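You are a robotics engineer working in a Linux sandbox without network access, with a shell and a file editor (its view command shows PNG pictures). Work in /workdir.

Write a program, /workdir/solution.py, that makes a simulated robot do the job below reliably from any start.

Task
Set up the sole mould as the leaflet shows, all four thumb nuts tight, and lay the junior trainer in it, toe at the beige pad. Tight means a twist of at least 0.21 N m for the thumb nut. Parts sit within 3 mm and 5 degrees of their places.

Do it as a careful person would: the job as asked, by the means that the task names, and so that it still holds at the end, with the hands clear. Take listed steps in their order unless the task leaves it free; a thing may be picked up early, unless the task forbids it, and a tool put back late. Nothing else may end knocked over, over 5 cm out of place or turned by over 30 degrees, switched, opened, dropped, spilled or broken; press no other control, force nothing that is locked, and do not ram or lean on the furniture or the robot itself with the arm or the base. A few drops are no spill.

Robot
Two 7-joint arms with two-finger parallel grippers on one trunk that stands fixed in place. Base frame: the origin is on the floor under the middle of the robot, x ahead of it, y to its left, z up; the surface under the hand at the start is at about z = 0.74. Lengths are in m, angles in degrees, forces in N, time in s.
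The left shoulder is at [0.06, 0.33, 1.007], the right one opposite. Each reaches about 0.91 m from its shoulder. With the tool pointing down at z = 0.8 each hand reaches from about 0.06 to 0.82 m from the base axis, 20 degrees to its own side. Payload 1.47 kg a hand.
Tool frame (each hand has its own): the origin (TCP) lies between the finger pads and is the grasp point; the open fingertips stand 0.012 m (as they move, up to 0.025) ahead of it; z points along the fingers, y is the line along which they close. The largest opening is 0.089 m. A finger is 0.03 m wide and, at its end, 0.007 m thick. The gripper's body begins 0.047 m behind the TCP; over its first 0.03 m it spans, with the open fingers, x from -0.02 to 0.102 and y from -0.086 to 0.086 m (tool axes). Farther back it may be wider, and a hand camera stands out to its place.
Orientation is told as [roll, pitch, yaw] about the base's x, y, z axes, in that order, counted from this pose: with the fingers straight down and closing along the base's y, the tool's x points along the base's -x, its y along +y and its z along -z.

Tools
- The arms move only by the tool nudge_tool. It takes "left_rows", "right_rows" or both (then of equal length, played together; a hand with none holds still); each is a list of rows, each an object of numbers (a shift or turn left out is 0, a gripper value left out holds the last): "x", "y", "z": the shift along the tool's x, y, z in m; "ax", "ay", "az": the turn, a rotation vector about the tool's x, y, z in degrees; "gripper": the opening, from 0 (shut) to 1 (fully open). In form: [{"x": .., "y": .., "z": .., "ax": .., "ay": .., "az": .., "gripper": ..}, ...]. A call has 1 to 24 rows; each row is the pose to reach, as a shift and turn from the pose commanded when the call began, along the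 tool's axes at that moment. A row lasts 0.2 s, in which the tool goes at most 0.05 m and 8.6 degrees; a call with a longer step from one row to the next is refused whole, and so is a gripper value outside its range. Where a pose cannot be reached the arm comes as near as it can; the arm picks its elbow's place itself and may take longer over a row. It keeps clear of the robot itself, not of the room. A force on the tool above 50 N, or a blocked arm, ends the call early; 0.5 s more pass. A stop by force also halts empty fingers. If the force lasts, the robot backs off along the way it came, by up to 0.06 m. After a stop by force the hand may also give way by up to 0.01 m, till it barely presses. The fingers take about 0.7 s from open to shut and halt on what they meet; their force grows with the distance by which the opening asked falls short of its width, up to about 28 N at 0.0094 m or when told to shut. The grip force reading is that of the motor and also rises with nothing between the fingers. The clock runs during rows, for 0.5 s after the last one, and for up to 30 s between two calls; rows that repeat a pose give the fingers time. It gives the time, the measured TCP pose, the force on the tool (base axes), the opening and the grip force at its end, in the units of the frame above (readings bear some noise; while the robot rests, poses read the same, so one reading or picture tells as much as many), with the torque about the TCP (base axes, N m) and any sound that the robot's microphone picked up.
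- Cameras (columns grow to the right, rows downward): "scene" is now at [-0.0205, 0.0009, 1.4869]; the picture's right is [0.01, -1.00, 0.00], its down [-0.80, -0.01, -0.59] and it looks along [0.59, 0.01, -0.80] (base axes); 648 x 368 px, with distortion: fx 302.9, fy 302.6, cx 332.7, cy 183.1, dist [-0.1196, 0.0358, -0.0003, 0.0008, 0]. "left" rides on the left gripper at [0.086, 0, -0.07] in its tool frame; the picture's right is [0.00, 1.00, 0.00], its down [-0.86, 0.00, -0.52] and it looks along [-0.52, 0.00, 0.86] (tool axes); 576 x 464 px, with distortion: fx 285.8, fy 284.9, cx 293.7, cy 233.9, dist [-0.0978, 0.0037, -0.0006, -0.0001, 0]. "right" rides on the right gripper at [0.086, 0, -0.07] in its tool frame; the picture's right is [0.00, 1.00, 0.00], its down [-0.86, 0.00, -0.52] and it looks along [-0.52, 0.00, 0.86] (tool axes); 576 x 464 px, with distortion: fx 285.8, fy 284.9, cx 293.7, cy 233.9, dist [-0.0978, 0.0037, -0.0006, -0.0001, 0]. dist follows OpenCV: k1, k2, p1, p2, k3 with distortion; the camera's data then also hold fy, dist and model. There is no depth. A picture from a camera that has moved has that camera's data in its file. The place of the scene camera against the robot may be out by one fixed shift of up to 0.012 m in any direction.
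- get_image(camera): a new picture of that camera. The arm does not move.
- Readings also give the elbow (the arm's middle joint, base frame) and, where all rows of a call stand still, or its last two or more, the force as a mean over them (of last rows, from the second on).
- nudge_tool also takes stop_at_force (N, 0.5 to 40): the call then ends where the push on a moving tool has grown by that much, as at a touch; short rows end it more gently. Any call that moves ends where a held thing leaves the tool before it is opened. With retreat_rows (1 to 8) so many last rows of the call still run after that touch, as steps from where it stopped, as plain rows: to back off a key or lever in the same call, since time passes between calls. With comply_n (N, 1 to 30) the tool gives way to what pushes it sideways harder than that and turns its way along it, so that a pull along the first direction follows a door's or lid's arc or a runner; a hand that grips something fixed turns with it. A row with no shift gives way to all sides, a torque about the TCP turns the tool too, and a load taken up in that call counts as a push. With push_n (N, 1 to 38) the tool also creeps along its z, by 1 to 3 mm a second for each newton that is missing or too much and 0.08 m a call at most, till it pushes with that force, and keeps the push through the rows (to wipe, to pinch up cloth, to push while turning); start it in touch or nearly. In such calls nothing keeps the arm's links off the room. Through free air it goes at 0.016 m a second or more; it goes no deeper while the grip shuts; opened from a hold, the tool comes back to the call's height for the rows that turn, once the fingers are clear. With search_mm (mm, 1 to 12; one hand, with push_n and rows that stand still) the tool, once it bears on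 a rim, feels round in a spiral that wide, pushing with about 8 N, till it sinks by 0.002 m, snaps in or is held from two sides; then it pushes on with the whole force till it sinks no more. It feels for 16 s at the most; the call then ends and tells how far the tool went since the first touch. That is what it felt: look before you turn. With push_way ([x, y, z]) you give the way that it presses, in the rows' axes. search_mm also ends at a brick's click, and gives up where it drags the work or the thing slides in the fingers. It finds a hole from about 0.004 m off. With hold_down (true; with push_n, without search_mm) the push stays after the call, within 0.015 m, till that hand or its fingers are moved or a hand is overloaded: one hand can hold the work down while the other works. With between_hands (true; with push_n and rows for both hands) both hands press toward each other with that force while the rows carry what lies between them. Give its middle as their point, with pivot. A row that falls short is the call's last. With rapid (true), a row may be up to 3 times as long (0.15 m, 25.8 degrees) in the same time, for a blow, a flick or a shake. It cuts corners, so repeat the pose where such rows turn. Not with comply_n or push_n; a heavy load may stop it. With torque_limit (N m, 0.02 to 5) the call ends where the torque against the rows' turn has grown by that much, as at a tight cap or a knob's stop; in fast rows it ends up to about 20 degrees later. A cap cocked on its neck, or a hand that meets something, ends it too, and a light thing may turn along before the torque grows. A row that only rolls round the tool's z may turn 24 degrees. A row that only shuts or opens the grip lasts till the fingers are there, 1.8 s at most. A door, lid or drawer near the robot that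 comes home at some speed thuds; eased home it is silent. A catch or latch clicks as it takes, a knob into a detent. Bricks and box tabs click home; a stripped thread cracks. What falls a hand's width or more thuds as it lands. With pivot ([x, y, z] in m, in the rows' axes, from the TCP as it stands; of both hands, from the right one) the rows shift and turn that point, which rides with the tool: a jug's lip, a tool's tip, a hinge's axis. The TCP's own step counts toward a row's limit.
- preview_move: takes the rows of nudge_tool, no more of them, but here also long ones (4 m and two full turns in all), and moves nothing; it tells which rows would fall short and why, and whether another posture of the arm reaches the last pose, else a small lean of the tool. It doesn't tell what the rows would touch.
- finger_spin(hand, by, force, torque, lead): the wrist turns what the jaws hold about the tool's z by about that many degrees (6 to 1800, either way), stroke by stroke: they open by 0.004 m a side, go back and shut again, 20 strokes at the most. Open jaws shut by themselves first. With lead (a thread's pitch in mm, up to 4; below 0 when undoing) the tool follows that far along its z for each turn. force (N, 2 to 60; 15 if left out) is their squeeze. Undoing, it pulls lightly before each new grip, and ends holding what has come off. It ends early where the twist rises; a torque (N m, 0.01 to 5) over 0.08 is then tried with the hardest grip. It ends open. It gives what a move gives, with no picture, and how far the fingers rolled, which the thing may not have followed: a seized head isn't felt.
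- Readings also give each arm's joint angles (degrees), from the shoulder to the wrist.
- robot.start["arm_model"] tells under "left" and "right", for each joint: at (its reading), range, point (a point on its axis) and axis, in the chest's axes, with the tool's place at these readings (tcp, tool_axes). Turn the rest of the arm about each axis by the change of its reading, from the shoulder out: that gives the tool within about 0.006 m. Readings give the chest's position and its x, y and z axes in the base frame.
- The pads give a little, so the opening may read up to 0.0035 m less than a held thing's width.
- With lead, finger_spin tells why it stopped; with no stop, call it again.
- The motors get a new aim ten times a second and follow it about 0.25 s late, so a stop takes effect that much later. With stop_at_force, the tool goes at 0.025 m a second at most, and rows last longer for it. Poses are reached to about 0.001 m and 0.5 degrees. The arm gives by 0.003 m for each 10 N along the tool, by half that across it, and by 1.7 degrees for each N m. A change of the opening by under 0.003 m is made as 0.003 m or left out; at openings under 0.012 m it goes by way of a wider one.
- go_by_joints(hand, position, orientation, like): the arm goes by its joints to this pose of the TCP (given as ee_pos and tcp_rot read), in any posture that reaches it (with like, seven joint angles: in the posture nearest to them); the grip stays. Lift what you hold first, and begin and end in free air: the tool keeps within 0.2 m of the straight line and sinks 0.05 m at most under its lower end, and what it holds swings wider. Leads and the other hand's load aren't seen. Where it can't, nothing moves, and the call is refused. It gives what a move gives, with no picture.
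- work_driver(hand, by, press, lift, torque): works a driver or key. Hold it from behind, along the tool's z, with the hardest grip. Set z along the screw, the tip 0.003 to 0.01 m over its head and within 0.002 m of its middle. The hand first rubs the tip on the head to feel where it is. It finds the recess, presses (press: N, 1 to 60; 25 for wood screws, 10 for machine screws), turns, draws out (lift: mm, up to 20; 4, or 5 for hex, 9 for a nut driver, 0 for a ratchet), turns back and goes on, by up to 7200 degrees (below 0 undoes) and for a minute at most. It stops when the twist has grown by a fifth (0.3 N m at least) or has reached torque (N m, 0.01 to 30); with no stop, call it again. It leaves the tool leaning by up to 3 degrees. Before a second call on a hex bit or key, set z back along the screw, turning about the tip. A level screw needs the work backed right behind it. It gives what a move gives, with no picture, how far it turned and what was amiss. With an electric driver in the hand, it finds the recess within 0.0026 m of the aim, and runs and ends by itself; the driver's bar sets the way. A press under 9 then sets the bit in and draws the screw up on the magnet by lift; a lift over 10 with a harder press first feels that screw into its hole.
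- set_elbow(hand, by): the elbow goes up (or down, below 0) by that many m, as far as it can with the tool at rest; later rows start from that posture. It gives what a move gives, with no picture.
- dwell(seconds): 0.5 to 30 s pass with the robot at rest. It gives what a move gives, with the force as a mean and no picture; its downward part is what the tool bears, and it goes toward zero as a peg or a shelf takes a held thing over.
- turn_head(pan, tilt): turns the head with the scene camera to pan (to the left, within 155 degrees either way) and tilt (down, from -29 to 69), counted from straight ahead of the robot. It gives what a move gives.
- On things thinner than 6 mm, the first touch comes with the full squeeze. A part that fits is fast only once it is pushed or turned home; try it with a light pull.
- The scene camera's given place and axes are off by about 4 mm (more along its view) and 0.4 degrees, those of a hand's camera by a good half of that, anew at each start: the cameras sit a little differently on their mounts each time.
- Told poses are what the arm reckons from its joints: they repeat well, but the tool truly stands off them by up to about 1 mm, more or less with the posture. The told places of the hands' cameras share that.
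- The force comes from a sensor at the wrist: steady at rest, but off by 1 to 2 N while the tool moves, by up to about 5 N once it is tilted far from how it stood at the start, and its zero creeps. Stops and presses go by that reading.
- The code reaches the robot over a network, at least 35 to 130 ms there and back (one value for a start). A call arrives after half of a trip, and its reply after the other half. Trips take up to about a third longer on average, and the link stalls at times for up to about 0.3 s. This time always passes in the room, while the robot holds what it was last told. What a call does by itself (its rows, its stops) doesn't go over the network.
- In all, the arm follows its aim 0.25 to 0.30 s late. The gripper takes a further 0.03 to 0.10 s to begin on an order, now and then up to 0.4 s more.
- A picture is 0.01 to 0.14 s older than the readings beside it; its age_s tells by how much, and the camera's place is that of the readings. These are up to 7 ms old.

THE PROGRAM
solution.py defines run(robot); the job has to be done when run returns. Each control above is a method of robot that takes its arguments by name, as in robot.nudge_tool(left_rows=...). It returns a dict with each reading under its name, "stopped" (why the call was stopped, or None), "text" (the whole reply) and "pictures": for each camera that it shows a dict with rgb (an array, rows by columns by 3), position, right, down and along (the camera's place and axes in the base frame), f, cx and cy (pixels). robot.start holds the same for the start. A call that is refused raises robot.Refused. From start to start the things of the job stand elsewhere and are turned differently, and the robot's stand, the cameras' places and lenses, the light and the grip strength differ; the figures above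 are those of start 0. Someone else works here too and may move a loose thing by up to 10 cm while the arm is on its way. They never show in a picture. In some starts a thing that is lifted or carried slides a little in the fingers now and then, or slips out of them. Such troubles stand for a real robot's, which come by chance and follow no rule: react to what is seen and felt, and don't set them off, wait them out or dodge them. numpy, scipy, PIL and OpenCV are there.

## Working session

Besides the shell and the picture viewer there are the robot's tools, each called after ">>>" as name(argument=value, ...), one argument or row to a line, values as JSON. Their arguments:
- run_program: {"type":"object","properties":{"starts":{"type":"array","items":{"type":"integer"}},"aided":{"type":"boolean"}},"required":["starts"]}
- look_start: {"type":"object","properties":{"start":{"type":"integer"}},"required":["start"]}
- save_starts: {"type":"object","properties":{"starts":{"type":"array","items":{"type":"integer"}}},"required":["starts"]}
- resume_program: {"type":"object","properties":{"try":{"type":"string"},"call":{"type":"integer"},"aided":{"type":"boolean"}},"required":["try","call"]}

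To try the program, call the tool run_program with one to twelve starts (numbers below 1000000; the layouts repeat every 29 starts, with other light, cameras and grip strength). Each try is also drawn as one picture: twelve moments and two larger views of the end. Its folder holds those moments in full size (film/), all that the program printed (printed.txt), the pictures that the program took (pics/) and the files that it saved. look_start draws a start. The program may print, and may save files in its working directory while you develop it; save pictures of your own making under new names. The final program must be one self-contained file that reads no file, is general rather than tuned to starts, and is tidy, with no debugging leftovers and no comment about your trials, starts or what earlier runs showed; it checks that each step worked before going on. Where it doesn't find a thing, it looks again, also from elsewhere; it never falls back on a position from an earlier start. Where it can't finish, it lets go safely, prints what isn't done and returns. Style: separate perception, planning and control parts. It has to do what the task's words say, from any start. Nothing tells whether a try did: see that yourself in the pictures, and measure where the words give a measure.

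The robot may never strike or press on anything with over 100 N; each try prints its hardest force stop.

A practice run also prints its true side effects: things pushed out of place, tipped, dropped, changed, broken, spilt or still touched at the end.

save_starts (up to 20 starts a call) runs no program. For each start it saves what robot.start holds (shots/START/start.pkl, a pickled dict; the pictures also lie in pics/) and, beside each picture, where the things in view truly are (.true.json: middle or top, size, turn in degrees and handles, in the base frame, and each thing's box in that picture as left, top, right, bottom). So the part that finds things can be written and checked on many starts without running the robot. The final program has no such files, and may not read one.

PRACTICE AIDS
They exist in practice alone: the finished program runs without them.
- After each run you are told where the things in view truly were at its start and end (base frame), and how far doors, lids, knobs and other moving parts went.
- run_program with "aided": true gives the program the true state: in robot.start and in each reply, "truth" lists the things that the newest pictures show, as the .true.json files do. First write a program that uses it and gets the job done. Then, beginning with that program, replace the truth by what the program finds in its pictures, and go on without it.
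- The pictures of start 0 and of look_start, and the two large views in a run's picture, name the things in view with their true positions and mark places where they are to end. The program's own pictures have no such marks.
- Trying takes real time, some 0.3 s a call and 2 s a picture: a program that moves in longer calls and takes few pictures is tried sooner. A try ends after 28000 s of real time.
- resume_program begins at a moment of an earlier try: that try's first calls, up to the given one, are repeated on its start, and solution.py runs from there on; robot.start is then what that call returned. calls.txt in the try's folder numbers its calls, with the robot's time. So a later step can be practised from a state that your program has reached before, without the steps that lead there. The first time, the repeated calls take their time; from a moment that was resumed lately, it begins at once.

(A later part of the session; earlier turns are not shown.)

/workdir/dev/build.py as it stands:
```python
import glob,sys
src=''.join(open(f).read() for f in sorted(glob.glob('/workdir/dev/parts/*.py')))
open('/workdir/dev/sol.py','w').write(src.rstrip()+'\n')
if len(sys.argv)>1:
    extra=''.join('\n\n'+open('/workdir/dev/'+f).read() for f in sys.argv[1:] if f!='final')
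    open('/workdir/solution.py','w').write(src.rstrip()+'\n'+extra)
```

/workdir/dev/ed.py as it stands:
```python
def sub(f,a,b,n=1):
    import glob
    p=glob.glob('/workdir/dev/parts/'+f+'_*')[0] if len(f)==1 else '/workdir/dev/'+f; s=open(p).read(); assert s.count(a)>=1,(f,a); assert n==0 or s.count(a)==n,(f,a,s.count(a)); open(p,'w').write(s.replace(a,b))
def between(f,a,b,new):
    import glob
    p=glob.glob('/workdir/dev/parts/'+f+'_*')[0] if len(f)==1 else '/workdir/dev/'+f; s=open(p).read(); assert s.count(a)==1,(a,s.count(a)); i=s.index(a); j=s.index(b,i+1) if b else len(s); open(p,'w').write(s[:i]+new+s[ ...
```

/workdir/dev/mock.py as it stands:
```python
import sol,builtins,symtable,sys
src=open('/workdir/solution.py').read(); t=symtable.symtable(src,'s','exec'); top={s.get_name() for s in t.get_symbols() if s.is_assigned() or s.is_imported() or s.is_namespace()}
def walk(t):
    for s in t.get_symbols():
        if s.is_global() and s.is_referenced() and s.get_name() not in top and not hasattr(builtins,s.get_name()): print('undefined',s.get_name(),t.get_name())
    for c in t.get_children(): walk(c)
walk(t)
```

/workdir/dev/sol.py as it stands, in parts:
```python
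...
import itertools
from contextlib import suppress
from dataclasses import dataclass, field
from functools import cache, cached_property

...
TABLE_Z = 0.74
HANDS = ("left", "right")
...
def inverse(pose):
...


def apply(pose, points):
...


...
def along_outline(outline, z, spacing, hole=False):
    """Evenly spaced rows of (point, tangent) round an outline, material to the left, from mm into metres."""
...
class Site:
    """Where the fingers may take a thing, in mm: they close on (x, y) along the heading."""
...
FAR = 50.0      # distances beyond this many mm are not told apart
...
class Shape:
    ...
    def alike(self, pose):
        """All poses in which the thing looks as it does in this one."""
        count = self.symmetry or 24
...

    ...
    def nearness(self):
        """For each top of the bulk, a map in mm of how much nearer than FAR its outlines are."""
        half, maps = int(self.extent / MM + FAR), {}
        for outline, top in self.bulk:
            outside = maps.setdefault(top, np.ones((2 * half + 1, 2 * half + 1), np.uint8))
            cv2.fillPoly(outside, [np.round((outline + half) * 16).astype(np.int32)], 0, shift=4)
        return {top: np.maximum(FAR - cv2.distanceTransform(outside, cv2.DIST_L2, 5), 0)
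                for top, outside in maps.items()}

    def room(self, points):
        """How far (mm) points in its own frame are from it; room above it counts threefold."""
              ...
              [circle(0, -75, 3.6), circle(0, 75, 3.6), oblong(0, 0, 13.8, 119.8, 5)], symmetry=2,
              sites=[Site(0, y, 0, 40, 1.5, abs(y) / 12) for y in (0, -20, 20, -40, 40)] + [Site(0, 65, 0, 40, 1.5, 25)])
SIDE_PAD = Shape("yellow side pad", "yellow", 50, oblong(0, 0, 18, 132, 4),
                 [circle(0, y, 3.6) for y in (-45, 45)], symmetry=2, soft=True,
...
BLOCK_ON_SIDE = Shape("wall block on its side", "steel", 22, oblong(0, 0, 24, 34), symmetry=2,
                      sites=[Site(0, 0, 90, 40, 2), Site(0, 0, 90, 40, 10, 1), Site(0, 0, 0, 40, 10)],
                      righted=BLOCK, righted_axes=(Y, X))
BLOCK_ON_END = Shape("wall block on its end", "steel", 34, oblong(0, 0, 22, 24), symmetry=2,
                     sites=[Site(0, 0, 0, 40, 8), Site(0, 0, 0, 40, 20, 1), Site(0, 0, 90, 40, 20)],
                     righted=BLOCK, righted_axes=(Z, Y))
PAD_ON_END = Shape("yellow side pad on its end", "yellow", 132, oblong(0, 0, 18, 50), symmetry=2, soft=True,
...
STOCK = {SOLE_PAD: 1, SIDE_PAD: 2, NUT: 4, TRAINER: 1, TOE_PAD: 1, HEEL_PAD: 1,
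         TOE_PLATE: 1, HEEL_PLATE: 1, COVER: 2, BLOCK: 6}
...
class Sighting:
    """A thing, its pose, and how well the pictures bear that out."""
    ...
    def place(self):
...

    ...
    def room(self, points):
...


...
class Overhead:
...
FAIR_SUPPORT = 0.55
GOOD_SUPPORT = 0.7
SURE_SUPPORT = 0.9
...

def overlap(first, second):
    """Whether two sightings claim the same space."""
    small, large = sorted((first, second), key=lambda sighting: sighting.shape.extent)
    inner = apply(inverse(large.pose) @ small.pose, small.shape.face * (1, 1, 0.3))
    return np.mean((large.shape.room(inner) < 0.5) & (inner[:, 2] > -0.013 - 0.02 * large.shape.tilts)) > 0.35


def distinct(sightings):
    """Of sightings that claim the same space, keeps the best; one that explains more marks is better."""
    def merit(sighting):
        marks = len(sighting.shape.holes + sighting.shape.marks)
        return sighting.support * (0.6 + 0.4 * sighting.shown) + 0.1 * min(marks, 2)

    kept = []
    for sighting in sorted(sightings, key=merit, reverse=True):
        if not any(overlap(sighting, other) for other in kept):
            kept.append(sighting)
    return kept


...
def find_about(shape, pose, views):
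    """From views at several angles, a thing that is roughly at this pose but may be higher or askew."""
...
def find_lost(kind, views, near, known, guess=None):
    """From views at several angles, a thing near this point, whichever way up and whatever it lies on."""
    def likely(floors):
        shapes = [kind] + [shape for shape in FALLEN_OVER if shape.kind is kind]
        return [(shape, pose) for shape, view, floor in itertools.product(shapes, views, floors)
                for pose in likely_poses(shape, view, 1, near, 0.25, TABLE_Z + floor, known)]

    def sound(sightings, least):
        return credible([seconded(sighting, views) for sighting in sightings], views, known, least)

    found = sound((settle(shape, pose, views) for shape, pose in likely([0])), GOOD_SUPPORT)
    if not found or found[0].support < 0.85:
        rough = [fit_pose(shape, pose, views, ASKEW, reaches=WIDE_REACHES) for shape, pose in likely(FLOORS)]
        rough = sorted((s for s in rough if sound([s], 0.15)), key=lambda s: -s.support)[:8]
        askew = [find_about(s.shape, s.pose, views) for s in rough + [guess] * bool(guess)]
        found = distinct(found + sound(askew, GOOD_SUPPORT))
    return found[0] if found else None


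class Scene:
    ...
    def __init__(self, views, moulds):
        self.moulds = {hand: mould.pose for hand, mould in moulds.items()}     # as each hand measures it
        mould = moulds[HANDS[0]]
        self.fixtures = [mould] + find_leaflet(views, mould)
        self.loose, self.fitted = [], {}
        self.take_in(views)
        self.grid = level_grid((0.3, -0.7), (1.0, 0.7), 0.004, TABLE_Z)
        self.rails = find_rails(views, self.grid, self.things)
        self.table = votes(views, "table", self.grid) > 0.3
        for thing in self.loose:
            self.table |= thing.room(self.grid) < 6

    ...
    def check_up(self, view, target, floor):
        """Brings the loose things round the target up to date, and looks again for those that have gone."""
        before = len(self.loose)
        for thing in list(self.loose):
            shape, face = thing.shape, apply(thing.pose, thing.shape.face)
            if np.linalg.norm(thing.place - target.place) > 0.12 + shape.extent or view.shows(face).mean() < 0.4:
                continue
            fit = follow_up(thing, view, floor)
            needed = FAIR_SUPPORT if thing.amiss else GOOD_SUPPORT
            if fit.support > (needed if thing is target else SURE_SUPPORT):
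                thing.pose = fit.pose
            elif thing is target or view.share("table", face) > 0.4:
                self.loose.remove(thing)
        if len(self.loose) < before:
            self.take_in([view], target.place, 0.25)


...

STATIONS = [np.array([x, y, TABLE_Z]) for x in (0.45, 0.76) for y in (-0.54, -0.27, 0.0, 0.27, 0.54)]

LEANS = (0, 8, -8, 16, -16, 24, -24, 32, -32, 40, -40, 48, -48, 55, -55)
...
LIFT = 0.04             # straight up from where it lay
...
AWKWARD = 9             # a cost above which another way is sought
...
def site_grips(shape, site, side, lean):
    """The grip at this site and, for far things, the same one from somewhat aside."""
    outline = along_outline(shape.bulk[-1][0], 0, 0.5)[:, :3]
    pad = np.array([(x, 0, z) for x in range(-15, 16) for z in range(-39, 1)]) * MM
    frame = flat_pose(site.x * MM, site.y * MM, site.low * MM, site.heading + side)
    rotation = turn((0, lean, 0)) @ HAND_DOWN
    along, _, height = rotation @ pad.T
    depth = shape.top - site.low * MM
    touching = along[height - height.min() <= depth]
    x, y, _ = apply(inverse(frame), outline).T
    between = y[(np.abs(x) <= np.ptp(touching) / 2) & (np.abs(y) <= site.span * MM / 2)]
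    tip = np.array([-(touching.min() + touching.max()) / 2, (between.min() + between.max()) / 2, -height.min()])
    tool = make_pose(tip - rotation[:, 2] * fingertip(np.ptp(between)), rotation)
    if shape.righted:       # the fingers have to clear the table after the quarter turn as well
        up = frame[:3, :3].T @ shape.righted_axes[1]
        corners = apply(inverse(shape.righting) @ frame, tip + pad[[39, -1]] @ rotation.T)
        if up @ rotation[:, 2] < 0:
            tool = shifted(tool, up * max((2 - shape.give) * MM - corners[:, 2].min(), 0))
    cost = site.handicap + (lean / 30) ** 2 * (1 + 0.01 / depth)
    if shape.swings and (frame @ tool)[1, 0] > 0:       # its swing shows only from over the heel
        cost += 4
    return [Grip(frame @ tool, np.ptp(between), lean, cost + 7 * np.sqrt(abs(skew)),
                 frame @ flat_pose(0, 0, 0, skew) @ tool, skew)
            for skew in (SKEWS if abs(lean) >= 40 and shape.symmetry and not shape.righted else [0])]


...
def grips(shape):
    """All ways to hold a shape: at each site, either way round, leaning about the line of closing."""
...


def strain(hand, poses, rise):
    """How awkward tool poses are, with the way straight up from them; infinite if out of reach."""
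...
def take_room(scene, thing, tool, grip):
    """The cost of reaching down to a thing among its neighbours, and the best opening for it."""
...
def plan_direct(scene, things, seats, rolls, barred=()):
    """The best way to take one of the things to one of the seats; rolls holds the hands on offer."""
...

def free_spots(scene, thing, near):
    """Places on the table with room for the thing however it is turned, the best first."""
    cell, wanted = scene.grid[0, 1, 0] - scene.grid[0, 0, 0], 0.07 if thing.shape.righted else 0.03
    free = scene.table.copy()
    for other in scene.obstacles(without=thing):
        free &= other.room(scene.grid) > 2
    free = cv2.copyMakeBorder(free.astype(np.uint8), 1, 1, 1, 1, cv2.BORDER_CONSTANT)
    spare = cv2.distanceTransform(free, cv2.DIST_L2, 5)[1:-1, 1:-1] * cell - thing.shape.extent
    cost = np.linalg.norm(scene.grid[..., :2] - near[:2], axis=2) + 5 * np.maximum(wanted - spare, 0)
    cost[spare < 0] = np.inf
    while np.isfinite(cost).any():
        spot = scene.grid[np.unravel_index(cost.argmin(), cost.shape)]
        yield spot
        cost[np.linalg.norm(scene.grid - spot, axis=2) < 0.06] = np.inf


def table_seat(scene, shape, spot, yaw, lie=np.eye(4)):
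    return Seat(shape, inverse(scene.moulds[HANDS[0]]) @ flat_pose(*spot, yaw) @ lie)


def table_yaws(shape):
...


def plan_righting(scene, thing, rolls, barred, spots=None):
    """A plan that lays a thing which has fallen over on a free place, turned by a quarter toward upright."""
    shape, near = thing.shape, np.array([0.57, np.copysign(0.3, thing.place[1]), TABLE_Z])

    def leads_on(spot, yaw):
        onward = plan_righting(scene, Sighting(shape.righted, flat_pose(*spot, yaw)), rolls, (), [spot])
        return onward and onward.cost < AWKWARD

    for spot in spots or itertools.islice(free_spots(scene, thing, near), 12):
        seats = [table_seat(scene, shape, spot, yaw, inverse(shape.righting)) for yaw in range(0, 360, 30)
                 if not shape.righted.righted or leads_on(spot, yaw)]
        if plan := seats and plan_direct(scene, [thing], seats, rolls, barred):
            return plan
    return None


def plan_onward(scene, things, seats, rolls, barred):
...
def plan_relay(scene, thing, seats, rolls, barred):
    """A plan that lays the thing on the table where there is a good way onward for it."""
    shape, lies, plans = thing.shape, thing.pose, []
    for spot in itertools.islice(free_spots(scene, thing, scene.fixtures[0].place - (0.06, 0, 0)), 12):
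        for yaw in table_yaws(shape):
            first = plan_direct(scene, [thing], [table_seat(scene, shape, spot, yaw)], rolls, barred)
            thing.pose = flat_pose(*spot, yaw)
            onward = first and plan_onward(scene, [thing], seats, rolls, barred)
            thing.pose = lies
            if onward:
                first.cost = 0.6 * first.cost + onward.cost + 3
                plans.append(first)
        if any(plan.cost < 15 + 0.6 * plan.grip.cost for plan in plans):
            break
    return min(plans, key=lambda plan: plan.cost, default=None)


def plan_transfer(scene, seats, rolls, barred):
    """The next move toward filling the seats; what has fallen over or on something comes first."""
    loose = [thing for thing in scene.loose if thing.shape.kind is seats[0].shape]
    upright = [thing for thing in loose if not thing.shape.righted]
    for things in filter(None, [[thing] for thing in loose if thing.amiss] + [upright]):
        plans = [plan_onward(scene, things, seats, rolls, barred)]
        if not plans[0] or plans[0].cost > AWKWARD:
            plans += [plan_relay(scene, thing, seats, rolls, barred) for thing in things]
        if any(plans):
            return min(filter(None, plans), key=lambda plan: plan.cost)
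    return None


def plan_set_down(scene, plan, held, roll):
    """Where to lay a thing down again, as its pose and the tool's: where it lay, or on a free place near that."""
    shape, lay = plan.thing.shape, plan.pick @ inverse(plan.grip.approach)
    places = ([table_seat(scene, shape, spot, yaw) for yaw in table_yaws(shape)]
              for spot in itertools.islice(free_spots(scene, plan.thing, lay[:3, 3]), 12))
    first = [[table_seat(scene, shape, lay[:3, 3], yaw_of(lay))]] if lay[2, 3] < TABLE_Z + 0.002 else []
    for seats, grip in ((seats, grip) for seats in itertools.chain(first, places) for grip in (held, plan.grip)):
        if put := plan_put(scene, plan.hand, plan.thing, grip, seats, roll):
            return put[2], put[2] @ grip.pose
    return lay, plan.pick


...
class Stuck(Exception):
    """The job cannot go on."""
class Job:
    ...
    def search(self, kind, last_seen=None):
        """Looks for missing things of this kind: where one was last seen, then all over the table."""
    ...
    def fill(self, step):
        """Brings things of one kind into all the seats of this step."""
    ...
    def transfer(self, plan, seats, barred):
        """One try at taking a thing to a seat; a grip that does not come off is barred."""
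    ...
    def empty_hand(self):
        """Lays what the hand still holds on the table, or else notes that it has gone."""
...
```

```bash
cd /workdir/dev; cat parts/g_job.py; cat log.py
```

```text
# ======================================================================================
# The job
# ======================================================================================


class Stuck(Exception):
    """The job cannot go on."""


class Job:
    def __init__(self, robot):
        self.arms = {hand: Arm(robot, hand) for hand in HANDS}
        self.scene = None
        self.load = None
        self.tight = set()

    def do(self):
        self.survey()
        for shape in STOCK:
            self.search(shape)
        for step in MOULD_STEPS + [NUT_SEATS]:
            self.fill(step)
        for seat in NUT_SEATS:
            self.tighten(seat)
        self.fill(TRAINER_SEATS)

    # ---- getting about

    def go(self, arm, pose, opening=None):
        """Takes an empty hand to the pose, or as far above it as is clear."""
        obstacles = self.scene.obstacles() if self.scene else []
        points = np.vstack([gripper_points(arm.opening), gripper_points(opening or arm.opening)])
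        arm.travel(lifted_clear(arm.hand, pose, points, obstacles), points, obstacles, opening)

    def park(self, arm):
        if gap(arm.pose, parking_pose(arm.hand))[0] > 0.02:
            self.go(arm, parking_pose(arm.hand))
            arm.lift_elbow()

    def use(self, hand):
        """The arm of this hand, with the other one out of its way."""
        for arm in self.arms.values():
            if arm.hand != hand or abs(arm.reading("joint angles")[2]) > 70:
                self.park(arm)
        return self.arms[hand]

    # ---- looking

    def survey(self):
        """Looks the table over with both hands, and sets each camera right against the mould."""
        views, moulds = [], {}
        for hand in HANDS:
            arm = self.use(hand)
            wide = [arm.look_from(pose) for pose in survey_poses(hand)]
            arm.table_colour = np.median([view.table_colour for view in wide], axis=0)
            rough = (moulds.get(HANDS[0]) or self.seek_mould(arm, wide)).pose
            close = [arm.look_from(pose) for pose in calibration_poses(hand, apply(rough, UP * MOULD.top))]
            useful = [view for view in wide + close if judge(MOULD, rough, [view]).shown > 0.55]
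            arm.mount, moulds[hand] = calibrate(useful, rough)
            if moulds[hand].support < FAIR_SUPPORT:
                raise Stuck("the mould could not be measured")
            for view in wide:
                view.pose = view.told @ arm.mount
            views += wide
        self.scene = Scene(views, moulds)

    @staticmethod
    def seek_mould(arm, views):
        elsewhere = (arm.look_from(camera_above(x, y, 0.38, 90 * side_of(arm.hand)))
                     for x, y in ((0.6, 0.02), (0.55, -0.12), (0.5, 0.25)))
        for view in itertools.chain(views[::-1], elsewhere):
            if mould := find_mould(view):
                return mould
        raise Stuck("the mould was not found")

    def look_round(self, point):
        """Pictures of the point from several sides, as far as the nearer hand gets there."""
        hand, views = HANDS[int(point[1] < 0)], []
        for pose in search_poses(hand, point):
            arm = self.use(hand)
            with suppress(Mishap):
                self.go(arm, pose, FULL_OPENING)
            views.append(arm.look())
        return views

    def search(self, kind, last_seen=None):
        """Looks for missing things of this kind: where one was last seen, then all over the table."""
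        scene, points = self.scene, STATIONS
        if last_seen:
            points = [last_seen.place * (1, 1, 0) + UP * TABLE_Z]
            points += sorted(STATIONS, key=lambda station: np.linalg.norm(station - last_seen.place))
        for point in itertools.takewhile(lambda _: scene.missing(kind), points):
            views = self.look_round(point)
            while scene.missing(kind) and (thing := find_lost(kind, views, point, scene.things, last_seen)):
                scene.loose.append(thing)

    # ---- moving the parts

    def fill(self, step):
        """Brings things of one kind into all the seats of this step."""
        kind, barred, hand, last_seen = step[0].shape, set(), HANDS[0], None
        for _ in range(2 * len(step) + 12):
            self.search(kind, last_seen)
            if self.scene.missing(kind):
                raise Stuck(f"a {kind.name} was not found")
            empty = self.scene.empty(step, hand)
            if not empty:
                return
            rolls = {hand: arm.roll for hand, arm in self.arms.items()}
            plan = plan_transfer(self.scene, empty, rolls, barred) or plan_transfer(self.scene, empty, rolls, ())
            if not plan:
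                raise Stuck(f"no hand can take the {kind.name}")
            try:
                self.transfer(plan, empty if plan.seat in empty else [plan.seat], barred)
            except Mishap:
                self.empty_hand()
            hand, last_seen = plan.hand, plan.thing
        raise Stuck(f"a {kind.name} could not be put in")

    def transfer(self, plan, seats, barred):
        """One try at taking a thing to a seat; a grip that does not come off is barred."""
        arm, way = self.use(plan.hand), (plan.hand, plan.thing, plan.grip)
        plan = self.close_in(arm, plan, seats)
        barred.add(way)
        if not plan:
            raise Mishap("there is no room for that grip")
        self.take(arm, plan)
        if plan.thing.shape.righted:
            goal = plan.goal
            self.lay_down(goal @ plan.grip.pose)
        else:
            seat, goal = self.bring(seats)
            self.load.insert(goal, seat.entry)
        self.release(goal)
        barred.discard(way)

    def close_in(self, arm, plan, seats):
        """Brings the open fingers just above the thing, looking on the way; gives the plan as it then is."""
        thing = plan.thing
        for back in (0.06, 0.0):
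            above = lifted_clear(arm.hand, plan.pick, gripper_points(plan.opening), self.scene.obstacles())
            self.go(arm, above @ make_pose((0, 0, -back)), plan.opening)
            believed = thing.pose
            self.scene.check_up(arm.look(), thing, self.scene.moulds[arm.hand][2, 3])
            if thing not in self.scene.loose or gap(thing.pose, believed)[0] > 0.008:
                raise Mishap(f"the {thing.shape.name} has been moved")
            plan = plan_grip(self.scene, arm.hand, thing, plan.grip, seats, arm.roll)
            if not plan:
                break
        return plan

    def take(self, arm, plan):
        above = raised(plan.pick, arm.aim[2, 3] - plan.pick[2, 3])
        arm.move(above, opening=plan.opening)
        if arm.feel(plan.pick, 0.004) or arm.pose[2, 3] - plan.pick[2, 3] < 0.002:
            arm.grip(0)
        load = Load(arm, plan)
        if not load.held or arm.opening > plan.opening - 0.003:
            arm.grip(plan.opening)
            arm.slide(above, 0.01)
            raise Mishap(f"the fingers did not close on the {plan.thing.shape.name}")
        self.load = load
        if not arm.slide(raised(arm.aim, LIFT), 0.012) or not load.held:
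            raise Mishap(f"the {load.shape.name} did not come up")
        if load.shape.swings:
            load.measure()

    def bring(self, seats):
        """Carries the load over the best of the seats, as it is held."""
        load, arm = self.load, self.load.arm
        for _ in range(3):
            put = plan_put(self.scene, arm.hand, load.thing, load.grip, seats, arm.roll)
            if not put and stray(load.shape, load.hold, inverse(load.plan.grip.pose)) < 0.005:
                put = 0, load.plan.seat, load.plan.goal
            if not put:
                break
            _, seat, goal = put
            load.carry(load.tool_for(raised(goal, seat.entry + HOVER)), self.scene.obstacles(without=load.thing))
            if not load.measure():
                return seat, goal
        raise Mishap(f"the {load.shape.name} cannot be put in as it is held")

    def lay_down(self, tool):
        """Takes the tool to this pose over the table, or until the load touches down."""
        load, arm = self.load, self.load.arm
        load.carry(tool, self.scene.obstacles(without=load.thing))
        arm.feel(raised(arm.aim, tool[2, 3] - arm.aim[2, 3]), 0.004)

    def release(self, pose):
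        """Lets the load go and sees whether it rests in this pose; if not, it counts as missing."""
        load, self.load = self.load, None
        thing, shape = load.thing, load.shape
        thing.pose = load.pose
        if shape.righted and tilt_of(pose) > 45:
            pose = min((alike @ shape.righting for alike in shape.alike(pose)), key=tilt_of)
            thing.shape, thing.pose = shape.righted, pose
        held = load.arm.gripping
        load.let_go()
        if seen := held and find_resting(thing.shape, pose, [load.arm.look()]):
            thing.pose = seen.pose
        else:
            self.scene.loose.remove(thing)

    def empty_hand(self):
        """Lays what the hand still holds on the table, or else notes that it has gone."""
        load = self.load
        if not load:
            return
        arm, pose = load.arm, load.pose
        arm.grip(0)
        if arm.gripping:
            pose, tool = plan_set_down(self.scene, load.plan, load.grip, arm.roll)
            with suppress(Mishap):
                self.lay_down(tool)
        self.release(pose)

    # ---- the nuts

    def reach_nut(self, seat, strokes, turned):
        """Brings the open fingers down round the nut in this seat."""
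        arm = self.use(strokes.hand)
        spinner = Spinner(arm, self.scene.moulds[arm.hand] @ seat.pose, strokes, turned)
        self.go(arm, spinner.tool_at(0), spinner.opening)
        if not spinner.engage():
            spinner.leave()
            raise Stuck("the fingers do not get round a thumb nut")
        return spinner

    def tighten(self, seat):
        """Runs the nut down its stud stroke by stroke and draws it tight."""
        plans = plan_strokes(self.scene, seat)
        if not plans:
            raise Stuck("no hand can turn one of the thumb nuts")
        quick, firm = plans
        spinner = self.reach_nut(seat, quick, 0.0)
        down = spinner.run_down()
        self.scene.fitted[seat].pose = spinner.nut_pose()
        if down and firm is not quick:
            spinner.leave()
            spinner = self.reach_nut(seat, firm, spinner.turned)
        if down and spinner.draw_tight():
            self.tight.add(seat)
        spinner.leave()
        if seat not in self.tight:
            raise Stuck("a thumb nut could not be tightened")

    def withdraw(self):
        self.empty_hand()
        for arm in self.arms.values():
            with suppress(Mishap):
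                self.park(arm)

    def left_to_do(self):
        fitted = self.scene.fitted if self.scene else {}
        undone = [f"{seat.shape.name} not in place" for step in MOULD_STEPS + [NUT_SEATS, TRAINER_SEATS]
                  for seat in step if seat not in fitted]
        return undone + ["thumb nut not tight" for seat in NUT_SEATS if seat not in self.tight]


def run(robot):
    job = Job(robot)
    try:
        job.do()
    except (Stuck, Mishap, robot.Refused) as trouble:
        print(f"Stopped: {trouble}.")
    job.withdraw()
    undone = job.left_to_do()
    print("Not done: " + ", ".join(dict.fromkeys(undone)) + "." if undone else "The mould is set up and the trainer lies in it.")
# ---- DEV LOGGING (not part of the final program)
import time as _t, pickle as _pk, traceback as _tb, os as _os, base64 as _b64, zlib as _z
np.set_printoptions(precision=2,suppress=True,linewidth=220)
_F=open('log.txt','w'); _S={'n':0,'t':0,'truth':{}, 'job':None}
def L(*a): print('[%d %.0fs]'%(_S['n'],_S['t']),*a,file=_F,flush=True)
def _pp(P): return '%s yaw %.1f tilt %.1f'%(P[:3,3]*1000,yaw_of(P),tilt_of(P))
def _dd(A,B): return '%s %s'%((B[:3,3]-A[:3,3])*1000,turn_vector(B[:3,:3]@A[:3,:3].T))
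class _R:
    def __init__(s,r): s.r=r; s.start=r.start; s.Refused=r.Refused
    def __getattr__(s,name):
        def f(**k):
            try: out=getattr(s.r,name)(**k)
            except s.Refused as e:
                _S['n']+=1; L('REFUSED',name,str(e)[:300]); raise
            _S['n']+=1; _S['t']=out.get('time',_S['t'])
            if name=='get_image':
                _S['last']=out.get('truth')
                for t in out.get('truth') or []:
                    if 'centre' in t: _S['truth'].setdefault(t['name'],[]).append((_S['n'],t['centre'],t.get('yaw'),t.get('tilt')))
            elif name!='preview_move':
                h='left' if 'left_rows' in k or k.get('hand')=='left' else 'right'
                rows=k.get(h+'_rows',[]); snd={a:b for a,b in out.items() if 'sound' in a or 'heard' in a or 'microphone' in a}
                _S['n']>_LONG and _mi(Exception(),'long'); L('   .',name[:5],h[0],len(rows),{a:b for a,b in k.items() if 'rows' not in a and a!='hand'} or '',np.array(out[h+'_ee_pos'])*1000,'F',out[h+'_force'],'T',out[h+'_ft_torque'],'w',out[h+'_gripper_width'],out[h+'_finger_force'],'j',np.round(out[h+'_joint angles']).astype(int),('STOP '+out['stopped'][:150]) if out['stopped'] else '',('SOUND %s'%snd) if snd else '')
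            return out
        return f
_NM={'sole pad':'brown sole pad'}
def _true(sh,P):
    c=apply(P,sh.middle); T=[t for t in _S.get('last') or [] if t['name']==_NM.get(sh.name,sh.kind.name) and 'centre' in t]
    if not T: return ''
    t=min(T,key=lambda t:np.linalg.norm(c-t['centre'])); p=360/max(1,sh.symmetry)
    return 'vs truth %s %.1f tilt %s'%((c-t['centre'])*1000,(yaw_of(P)-t['yaw']+p/2)%p-p/2,t.get('tilt'))
def _wrap(owner,name,post=None,pre=None):
    f=owner[name] if isinstance(owner,dict) else getattr(owner,name)
    def g(*a,**k):
        t=_t.process_time(); c=pre(*a,**k) if pre else None
        r=f(*a,**k)
        if post: post(r,c,_t.process_time()-t,*a,**k)
        return r
    if isinstance(owner,dict): owner[name]=g
    else: setattr(owner,name,g)
_G=globals(); _REC=[]
def _rec(kind,shape,view,**k): _REC.append(dict(kind=kind,n=_S['n'],shape=shape.name,pose=view.pose,told=view.told,colour=view.table_colour,opening=_S['opening'],truth=_S.get('last'),**k))
_wrap(Arm,'look',lambda r,c,dt,arm:(_S.update(opening=arm.opening),r.__dict__.update(n=_S['n'],opening=arm.opening,truth=_S.get('last'))))
_wrap(_G,'find_held',lambda r,c,dt,sh,e,tool,v,q:(_rec('held',sh,v,expected=e,tool=tool,got=r[0].pose),L('  held',sh.name,'SLID' if r[1] else '','sup %.2f shown %.2f'%(r[0].support,r[0].shown),np.array(r[0].warp),'d(tool)',_dd(inverse(tool)@e,inverse(tool)@r[0].pose),_true(sh,r[0].pose),'%.1fs'%dt)))
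_wrap(_G,'find_swing',lambda r,c,dt,sh,e,tool,v,q:(_rec('held',sh,v,expected=e,tool=tool,got=e),L('  swing',r,'squash %.0f'%q,_true(sh,e))))
def _rest(r,c,dt,sh,e,v):
    if _S.get('seats'): return
    _rec('near',sh,v[0],expected=e,got=r.pose if r else e); L('  rest',sh.name,*(('sup %.2f shown %.2f'%(r.support,r.shown),'d',_dd(e,r.pose)) if r else ('NONE',)),'goal',_true(sh,e))
_wrap(_G,'find_resting',_rest)
def _lost(r,c,dt,kind,views,near,known,guess=None):
    _REC.append(dict(kind='lost',n=_S['n'],shape=kind.name,views=[dict(n=v.n,pose=v.pose,told=v.told,colour=v.table_colour,opening=v.opening,truth=v.truth) for v in views],near=near,state=_state(_S['job']),guess=guess and (guess.shape.name,guess.pose),got=r and (r.shape.name,r.pose)))
    _S['last']=sum((v.truth or [] for v in views),[])
    L('  LOST?',kind.name,*((r.shape.name,_pp(r.pose),'sup %.0f'%(100*r.support),_true(r.shape,r.pose)) if r else ('not found near',near*1000)),'%.1fs'%dt)
_wrap(_G,'find_lost',_lost)
_wrap(Scene,'check_up',lambda r,c,dt,s,v,t,f:(_rec('check',t.shape,v,expected=c[0],got=t.pose),L('  check',t.shape.name,'d',_dd(c[0],t.pose),'sup %.2f'%judge(t.shape,t.pose,[v]).support,_true(t.shape,t.pose),'LOST %s'%[x.shape.name for x in c[1] if x not in s.loose] if any(x not in s.loose for x in c[1]) else '','%.1fs'%dt)),lambda s,v,t,f:(t.pose,list(s.loose)))
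_wrap(Scene,'take_in',lambda r,c,dt,s,*a,**k:L('  take_in',[(x.shape.name,_pp(x.pose),round(x.support,2)) for x in s.loose if x not in c] if c else len(s.loose),'missing',{sh.name:s.missing(sh) for sh in STOCK if s.missing(sh)},'%.1fs'%dt),lambda s,*a,**k:list(s.loose))
_wrap(_G,'calibrate',lambda r,c,dt,v,m:L('calib',len(v),r[0][:3,3]*1000,turn_vector(r[0]),_pp(r[1].pose),'%.2f'%r[1].support,'%.1fs'%dt))
def _state(job):
    sc=job.scene; seats_=[s for st in MOULD_STEPS+[NUT_SEATS,TRAINER_SEATS] for s in st]
    odd=lambda t:(t.shape.name,t.shape.colour,t.shape.height,t.shape.outline,t.shape.bulk,t.pose)
    return dict(moulds=sc.moulds,mould=sc.fixtures[0].pose,fix=[odd(t) for t in sc.fixtures[1:]],rails=[odd(t) for t in sc.rails],table=sc.table,
      loose=[(t.shape.name,t.pose) for t in sc.loose],fitted=[(seats_.index(s),t.pose) for s,t in sc.fitted.items()],tight=[seats_.index(s) for s in job.tight],
      arms={h:(a.mount,a.table_colour) for h,a in job.arms.items()})
def _scene(d):
    sc=Scene.__new__(Scene); seats_=[s for st in MOULD_STEPS+[NUT_SEATS,TRAINER_SEATS] for s in st]; m={s.name:s for s in [*STOCK,*FALLEN_OVER]}
    odd=lambda n,c,h,o,b,p:Sighting(Shape(n,c,h,o,bulk=b),p)
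    sc.moulds=d['moulds']; sc.fixtures=[Sighting(MOULD,d['mould'])]+[odd(*x) for x in d['fix']]; sc.rails=[odd(*x) for x in d['rails']]
    sc.table=d['table']; sc.grid=level_grid((0.3,-0.7),(1.0,0.7),0.004,TABLE_Z)
    sc.loose=[Sighting(m[n],p) for n,p in d['loose']]; sc.fitted={seats_[k]:Sighting(seats_[k].shape,p) for k,p in d['fitted']}
    return sc,{seats_[k] for k in d['tight']}
_ST={}; _MV=[]
_wrap(Arm,'_rows',lambda r,c,dt,a,poses,o:_MV.append(dict(n=_S['n']+1,hand=a.hand,aim=a.aim,before=a.pose,last=poses[-1],rows=len(poses),stopped=a.readings['stopped'])))
def _snap(*a,**k):
    _ST[_S['n']]=_state(_S['job']); _pk.dump(_ST,open('states.pkl','wb')); _pk.dump(_REC,open('rec.pkl','wb')); _pk.dump(_MV,open('moves.pkl','wb'))
def _plan(p,c,dt,sc,seats_,*a,**kw):
    if not p: return L('PLAN none',seats_[0].shape.name)
    L('PLAN',p.thing.shape.name,p.hand,'at %s lean %d skew %d cost %.1f open +%.0f'%((p.grip.pose[:2,3]*1000).round(),p.grip.lean,p.grip.skew,p.cost,(p.opening-p.grip.width)*1000),_pp(p.thing.pose),'->',_pp(p.goal),'' if p.seat in seats_ else 'RELAY','%.1fs'%dt)
_wrap(_G,'plan_transfer',_plan,_snap)
_wrap(_G,'plan_strokes',lambda r,c,dt,*a:L('STROKES',[(x.hand,x.grip.lean,int(x.heading),int(x.length)) for x in r],'%.1fs'%dt),_snap)
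_wrap(Load,'lower',lambda r,c,dt,s,g,e:L('  lower from',c,'to %.1f of %.1f'%(r*1000,e*1000),_dd(g,s.pose)),lambda s,g,e:_dd(g,s.pose))
_wrap(Spinner,'_meets',lambda r,c,dt,s,t:L('  meets',t,r,s.arm.readings['stopped'] and s.arm.readings['stopped'][:20]))
_wrap(Spinner,'leave',lambda r,c,dt,s:L('  nut turned %.0f'%s.turned))
class _Abort(BaseException): pass
_MOST=10; _LONG=1200
def _mi(s,*a):
    Exception.__init__(s,*a); L('MISHAP',*a); _S.setdefault('mis',[]).append((_S['n'],a[0][:60]))
    if len(_S['mis'])>_MOST or _S['n']>_LONG: raise _Abort()
Mishap.__init__=_mi
_wrap(Job,'__init__',lambda r,c,dt,s,*a:_S.update(job=s))
_run=run
def run(robot):
    t=_t.time(); L('cpus',_os.cpu_count())
    try: _run(_R(robot))
    except BaseException: L(_tb.format_exc()); print(_tb.format_exc()[-400:])
    if _S['job'].scene: _snap()
    _pk.dump(_S['truth'],open('truth.pkl','wb'))
    L('END'); print('t=%.0f calls %d cpu %.0f'%(_S['t'],_S['n'],_t.process_time()),[(n,m[4:40]) for n,m in _S.get('mis',[])[:8]])
```

```bash
cd /workdir/dev; cp -r parts parts_024; cat ed.py py; cat t33.py; cat t5.py; cat dbg.py; cat al.py; ls tmp | head -50; ls /workdir; ls /workdir/tries 2>/dev/null | tail -30
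```

```text
def sub(f,a,b,n=1):
    import glob
    p=glob.glob('/workdir/dev/parts/'+f+'_*')[0] if len(f)==1 else '/workdir/dev/'+f; s=open(p).read(); assert s.count(a)>=1,(f,a); assert n==0 or s.count(a)==n,(f,a,s.count(a)); open(p,'w').write(s.replace(a,b))
def between(f,a,b,new):
    import glob
    p=glob.glob('/workdir/dev/parts/'+f+'_*')[0] if len(f)==1 else '/workdir/dev/'+f; s=open(p).read(); assert s.count(a)==1,(a,s.count(a)); i=s.index(a); j=s.index(b,i+1) if b else len(s); open(p,'w').write(s[:i]+new+s[j:])
#!/bin/bash
cd /workdir/dev; PYTHONPATH=.:$PYTHONPATH python3 "$@"
from t22 import *; from t22 import _scene
run=sys.argv[1]; n=int(sys.argv[2]); name=sys.argv[3]
ST=pickle.load(open(rdir(run)+'/states.pkl','rb')); k=max(x for x in ST if x<=n); sc=_scene(ST[k])[0]
T=[t for t in sc.loose if t.shape.name==name]
for t in T:
    print(k,t.place*1000,yaw_of(t.pose),tilt_of(t.pose))
    for hand in HANDS:
        rows=[]
        for g in grips(t.shape):
            for P in t.shape.alike(t.pose):
                tool=P@g.approach; s=strain(hand,tool[None],LIFT)[0]
                if np.isfinite(s):
                    pts=apply(raised(tool,t.shape.give*MM),gripper_points(g.width+.007))
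                    rm=[(round(room_for(pts,[o]),1),o.shape.name) for o in sc.obstacles()]
                    rows.append((min(rm),round(g.cost,1),g.lean,g.skew,(g.pose[:2,3]*1000).round().tolist()))
        print(hand,len(rows)); [print('  ',r) for r in sorted(rows,reverse=True)[:5]]
im=np.full((700,1400,3),255,np.uint8); im[sc.table.T[::-1,::-1].repeat(4,0).repeat(4,1)[:700,:1400]]=(250,230,210)
for o in sc.obstacles():
    for ol,top in o.shape.bulk:
        P=apply(o.pose,at_height(ol*MM,0)); cv2.polylines(im,[np.column_stack([700-P[:,1]*1000,1000-P[:,0]*1000]).astype(np.int32)],True,(0,0,255) if o in T else (0,0,0))
cv2.imwrite('/workdir/tmp/a.png',cv2.resize(im,None,fx=.7,fy=.7,interpolation=cv2.INTER_AREA))
from t2 import *
def rescene(sc):
    m={s.name:s for s in list(STOCK)+[MOULD]}
    for t in sc.things:
        t.shape=m.get(t.shape.name,t.shape)
    return sc
def simulate(sc,say=True):
    out=[]
    for seats_ in MOULD_STEPS+[NUT_SEATS,TRAINER_SEATS]:
        open_=list(seats_)
        n=0
        while open_:
            t=time.time()
            p=plan_transfer(sc,open_,{'left':0,'right':0},set())
            if p is None or n>8:
                print('   NO PLAN',seats_[0].shape.name,[ (x.place*1000,round(yaw_of(x.pose)),round(tilt_of(x.pose))) for x in sc.loose if x.shape is seats_[0].shape]); 
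                for x in [x for x in sc.loose if x.shape is seats_[0].shape]:
                    sc.loose.remove(x); s=open_.pop(); x.pose=sc.moulds['left']@s.pose; sc.fitted[s]=x
                break
            n+=1
            relay=p.seat not in open_
            site=p.grip.skew
            if say or relay or p.cost>4: print('  %-16s %-5s site %d lean %3d cost %.1f open +%.0f pick %s roll %.0f->%.0f %s %.1fs'%(p.thing.shape.name,p.hand,site,p.grip.lean,p.cost,(p.opening-p.grip.width)*1000,(p.thing.place[:2]*1000).round(),posture(p.hand,p.pick)[2],posture(p.hand,p.goal@p.grip.pose)[2],'RELAY %s'%(p.goal[:2,3]*1000).round() if relay else '',time.time()-t))
            p.thing.pose=p.goal
            if not relay:
                sc.loose.remove(p.thing); sc.fitted[p.seat]=p.thing; open_.remove(p.seat)
        if seats_ is NUT_SEATS:
            for s in NUT_SEATS:
                t=time.time(); st=plan_strokes(sc,s)
                print('  strokes',[(x.hand,x.grip.lean,int(x.heading),int(x.length)) for x in st],'%.1fs'%(time.time()-t))
if __name__=='__main__':
  for s in sys.argv[1:]:
    sc=rescene(pickle.load(open(f'/workdir/tmp/scene{s}.pkl','rb'))); print('start',s)
    simulate(sc)
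from lv import *; from t22 import _scene
for a in sys.argv[1:]:
    run,n=a.split(':'); r=lost(run,int(n)); V=[view(run,v) for v in r['views']]; known=_scene(r['state'])[0].things; kind=SH[r['shape']]
    print(run,n,r['near'],{(tuple(np.round(np.array(t['centre'])*1000).astype(int).tolist()),t.get('yaw'),t.get('tilt')) for v in r['views'] for t in v['truth'] or [] if t['name'].endswith(r['shape']) and np.linalg.norm(t['centre']-r['near'])<0.2 and not any(np.linalg.norm(apply(k.pose,k.shape.middle)-t['centre'])<0.005 for k in known)})
    for shape in [kind]+[s for s in FALLEN_OVER if s.kind is kind]:
        P=[p for v in V for f in FLOORS for p in likely_poses(shape,v,1,r['near'],0.25,TABLE_Z+f,known)]
        R=[fit_pose(shape,p,V,ASKEW,reaches=WIDE_REACHES) for p in P]; R=[s for s in R if credible([s],V,known,0)]; R.sort(key=lambda s:-s.support)
        print(' ',shape.name,len(P))
        for s in R[:3]:
            a=s.support; b=seconded(s,V).support; f=find_about(shape,s.pose,V)
            print('     ',(s.place*1000).round(),round(yaw_of(s.pose)),round(tilt_of(s.pose)),'%.2f %.2f'%(a,b),'->',(apply(f.pose,shape.middle)*1000).round(),round(yaw_of(f.pose)),round(tilt_of(f.pose)),'%.2f'%f.support,['%.2f/%.1f'%(j.support,j.shown) for j in (judge(shape,f.pose,[v],f.warp) for v in V)],bool(credible([f],V,known,0)))
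from lv import *
# all recorded searches again, against the truth
for run in sys.argv[1:]:
    for r in recs(run):
        if r['kind']!='lost': continue
        if (run[-1],r['n']>303 and r['n']<450)==('0',True) or (run[-1]=='6' and r['n']>465): continue
        V,s,dt=redo(run,r); T=[t for v in r['views'] for t in v['truth'] or [] if t['name']==r['shape'] and 'centre' in t]
        def err(sh,P): 
            c=apply(P,SH[sh].middle); return min([np.linalg.norm(c-t['centre'])*1000 for t in T] or [-1])
        print(run[4:],r['n'],r['shape'][-5:],'was','%s %.0f'%(r['got'][0][-8:],err(*r['got'])) if r['got'] else None,'| now',*((s.shape.name[-8:],(s.place*1000).round(),'t%.0f s%.2f err %.0f'%(tilt_of(s.pose),s.support,err(s.shape.name,s.pose))) if s else ('none',)),'%.0fs'%dt,flush=True)
dev
pics
runs
shots
solution.py
start0
tmpls: cannot access 'tmp': No such file or directory
```

```bash
cd /workdir/dev; cat > /tmp/e1.py <<'EOF'
from ed import *
sub('a',"from contextlib import suppress\n","from contextlib import suppress\nfrom copy import copy\n")
sub('b',"""            cv2.fillPoly(outside, [np.round((outline + half) * 16).astype(np.int32)], 0, shift=4)
""","""            rims = [np.round((rim + half) * 16).astype(np.int32) for rim in [outline] + self.holes]
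            cv2.fillPoly(outside, rims, 0, shift=4)
""")
sub('b',"""              sites=[Site(0, y, 0, 40, 1.5, abs(y) / 12) for y in (0, -20, 20, -40, 40)] + [Site(0, 65, 0, 40, 1.5, 25)])
""","""              sites=([Site(0, y, 0, 40, 1.5, abs(y) / 12) for y in (0, -20, 20, -40, 40)] + [Site(0, 65, 0, 40, 1.5, 25)]
                     + [Site(11, y, 0, 16, 1.5, 26 + abs(y) / 12) for y in (0, -35, 35)]))      # a finger in the slot
""")
sub('b',"""                      sites=[Site(0, 0, 90, 40, 2), Site(0, 0, 90, 40, 10, 1), Site(0, 0, 0, 40, 10)],
""","""                      sites=[Site(0, 0, 90, 40, 2), Site(0, 0, 90, 40, 10, 1), Site(0, 0, 0, 40, 10),
                             Site(0, 11, 0, 40, 12, 12), Site(8, 0, 90, 40, 12, 14)],
""")
sub('b',"""                     sites=[Site(0, 0, 0, 40, 8), Site(0, 0, 0, 40, 20, 1), Site(0, 0, 90, 40, 20)],
""","""                     sites=[Site(0, 0, 0, 40, 8), Site(0, 0, 0, 40, 20, 1), Site(0, 0, 90, 40, 20),
                            Site(0, 8, 0, 40, 24, 12), Site(7, 0, 90, 40, 24, 12)],
""")
sub('e',"""    outline = along_outline(shape.bulk[-1][0], 0, 0.5)[:, :3]
""","""    outline = np.vstack([along_outline(rim, 0, 0.5)[:, :3] for rim in [shape.bulk[-1][0]] + shape.holes])
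""")
sub('c',"self.table |= thing.room(self.grid) < 6","self.table |= thing.room(self.grid) < 8")
between('c','def overlap(first, second):','def distinct(','''def overlap(first, second):
    """Whether two sightings claim the same space, given that one view may put a thing too high."""
    small, large = sorted((first, second), key=lambda sighting: sighting.shape.extent)
    inner = apply(inverse(large.pose) @ small.pose, small.shape.face * (1, 1, 0.3))
    doubt = 0.03 if large.shape.tilts and not large.amiss else 0.013 if small.shape.kind is large.shape.kind else 0.002
    return np.mean((large.shape.room(inner) < 0.5) & (inner[:, 2] > -doubt)) > 0.35


''')
sub('c',"""        askew = [find_about(s.shape, s.pose, views) for s in rough + [guess] * bool(guess)]
        found = distinct(found + sound(askew, GOOD_SUPPORT))
""","""        askew = [find_about(s.shape, s.pose, views) for s in rough + [guess] if s and s.shape.kind is kind]
        above = [s for s in askew if apply(s.pose, s.shape.hull)[:, 2].min() > TABLE_Z - 0.004]
        found = distinct(found + sound(above, (GOOD_SUPPORT + SURE_SUPPORT) / 2))
""")
sub('c',"""            needed = FAIR_SUPPORT if thing.amiss else GOOD_SUPPORT
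""","""            needed = min(FAIR_SUPPORT if thing.amiss else GOOD_SUPPORT, 0.75 * thing.support)
""")
sub('e',"""STATIONS = [np.array([x, y, TABLE_Z]) for x in (0.45, 0.76) for y in (-0.54, -0.27, 0.0, 0.27, 0.54)]
""","""STATIONS = [np.array([x, 0.27 * y, TABLE_Z])
            for x, last in ((0.45, 2), (0.6, 1.5), (0.76, 2)) for y in np.arange(-last, last + 1)]
""")
sub('e','''def free_spots(scene, thing, near):
    """Places on the table with room for the thing however it is turned, the best first."""
    cell, wanted = scene.grid[0, 1, 0] - scene.grid[0, 0, 0], 0.07 if thing.shape.righted else 0.03
    free = scene.table.copy()
''','''def free_spots(scene, thing, near, wanted=0.03):
    """A dozen places on the table for the thing however it is turned; first those with the room wanted to spare."""
    cell, free = scene.grid[0, 1, 0] - scene.grid[0, 0, 0], scene.table.copy()
''')
sub('e','''    while np.isfinite(cost).any():
        spot =''','''    for _ in itertools.takewhile(lambda _: np.isfinite(cost).any(), range(12)):
        spot =''')
sub('e','''def table_seat(scene, shape, spot, yaw, lie''','''def open_spots(scene, thing):
    """Free places on the thing's side of the mould, well away from everything."""
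    return free_spots(scene, thing, np.array([0.57, np.copysign(0.3, thing.place[1])]), 0.07)


def table_seat(scene, shape, spot, yaw, lie''')
sub('e',"""    shape, near = thing.shape, np.array([0.57, np.copysign(0.3, thing.place[1]), TABLE_Z])
""","""    shape = thing.shape
""")
sub('e',"itertools.islice(free_spots(scene, thing, near), 12)","open_spots(scene, thing)")
sub('e',"""    for spot in itertools.islice(free_spots(scene, thing, scene.fixtures[0].place - (0.06, 0, 0)), 12):
""","""    middle = scene.fixtures[0].place - (0.06, 0, 0)
    for spot in open_spots(scene, thing) if shape.righted else free_spots(scene, thing, middle):
""")
sub('e',"""    places = ([table_seat(scene, shape, spot, yaw) for yaw in table_yaws(shape)]
              for spot in itertools.islice(free_spots(scene, plan.thing, lay[:3, 3]), 12))
""","""    places = ([table_seat(scene, shape, spot, yaw) for yaw in table_yaws(shape)]
              for spot in free_spots(scene, plan.thing, lay[:3, 3]))
""")
between('e','def plan_transfer(','def plan_set_down(','''def can_take(scene, thing):
    """Whether any hand gets its fingers round the thing."""
    for hand, grip in itertools.product(HANDS, grips(thing.shape)):
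        picks = np.array(thing.shape.alike(thing.pose)) @ grip.approach
        for pick in picks[np.isfinite(strain(hand, picks, LIFT))]:
            if np.isfinite(take_room(scene, thing, pick, grip)[0]):
                return True
    return False


def plan_clearing(scene, thing, rolls, barred):
    """A plan that lays aside a neighbour of a thing which the fingers do not get round; best one that frees it."""
    def frees(other):
        cleared = copy(scene)
        cleared.loose = [kept for kept in scene.loose if kept is not other]
        return can_take(cleared, thing)

    rooms = {other: other.room(apply(thing.pose, thing.shape.hull)).min() for other in scene.loose}
    neighbours = [other for other in rooms if other is not thing and rooms[other] < FAR and can_take(scene, other)]
    for other in sorted(neighbours, key=lambda other: (not frees(other), rooms[other])):
        for spot in open_spots(scene, other):
            seats = [table_seat(scene, other.shape, spot, yaw) for yaw in table_yaws(other.shape)]
            if plan := plan_direct(scene, [other], seats, rolls, barred):
                return plan
    return None


def plan_transfer(scene, seats, rolls, barred):
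    """The next move toward filling the seats; what has fallen over or on something comes first."""
    loose = [thing for thing in scene.loose if thing.shape.kind is seats[0].shape]
    free = [thing for thing in loose if can_take(scene, thing)]
    upright = [thing for thing in free if not thing.shape.righted]
    for things in filter(None, [[thing] for thing in free if thing.amiss] + [upright]):
        plans = [plan_onward(scene, things, seats, rolls, barred)]
        if not plans[0] or plans[0].cost > AWKWARD:
            plans += [plan_relay(scene, thing, seats, rolls, barred) for thing in things]
        if any(plans):
            return min(filter(None, plans), key=lambda plan: plan.cost)
    return next(filter(None, (plan_clearing(scene, thing, rolls, barred) for thing in loose if thing not in free)), None)


''')
between('g','    def fill(self, step):','    def transfer(','''    def fill(self, step):
        """Brings things of one kind into all the seats of this step, and looks for whatever goes astray."""
        scene, kind, barred, hand = self.scene, step[0].shape, set(), HANDS[0]
        self.search(kind)
        for _ in range(2 * len(step) + 14):
            missing = {shape: scene.missing(shape) for shape in STOCK}
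            if missing[kind]:
                raise Stuck(f"a {kind.name} was not found")
            empty = scene.empty(step, hand)
            if not empty:
                return
            rolls = {hand: arm.roll for hand, arm in self.arms.items()}
            plan = plan_transfer(scene, empty, rolls, barred) or plan_transfer(scene, empty, rolls, ())
            if not plan:
                raise Stuck(f"no hand can take the {kind.name}")
            try:
                self.transfer(plan, empty if plan.seat in empty else [plan.seat], barred)
            except Mishap:
                self.empty_hand()
            hand = plan.hand
            for shape in STOCK:
                if scene.missing(shape) > missing[shape]:
                    self.search(shape, plan.thing)
        raise Stuck(f"a {kind.name} could not be put in")

''')
sub('g',"""        if plan.thing.shape.righted:
            goal = plan.goal""","""        if plan.thing.shape.righted:
            goal = plan.goal""")
sub('log.py',"sc.loose=[Sighting(m[n],p) for n,p in d['loose']]","sc.loose=[Sighting(m[n],p,1.0) for n,p in d['loose']]")
EOF
./py /tmp/e1.py; python3 build.py; python3 mock.py; cat t22.py; ls ../tmp | head -80; ls ../runs | tail -30
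```

```text
from rv import *; import time
import sol; src=open('log.py').read(); exec(src[src.index('def _scene'):src.index('_ST={}')])
from t5 import simulate
def first_scene(run,k=0): return _scene(list(pickle.load(open(rdir(run)+'/states.pkl','rb')).values())[k])[0]
if __name__=='__main__':
  for run in sys.argv[1:]:
    print(run); simulate(first_scene(run),say=False)
a.png
b.png
base_cal.pkl
c.png
m0.png
m10.png
moulds.pkl
parts_c4
parts_ctx6
s1.txt
s2.txt
scene1.pkl
scene13.pkl
scene20.pkl
scene9.pkl
shoe.pkl
shoeH.npy
017_start20
018_start20
019_start20
020_start20
020_start6
021_start1
021_start12
021_start14
021_start15
021_start16
021_start17
021_start20
021_start3
022_start0
023_start0
023_start2
023_start6
023_start9
024_start10
024_start11
024_start12
024_start13
024_start18
024_start19
024_start2
024_start21
024_start4
024_start5
024_start7
024_start8
```

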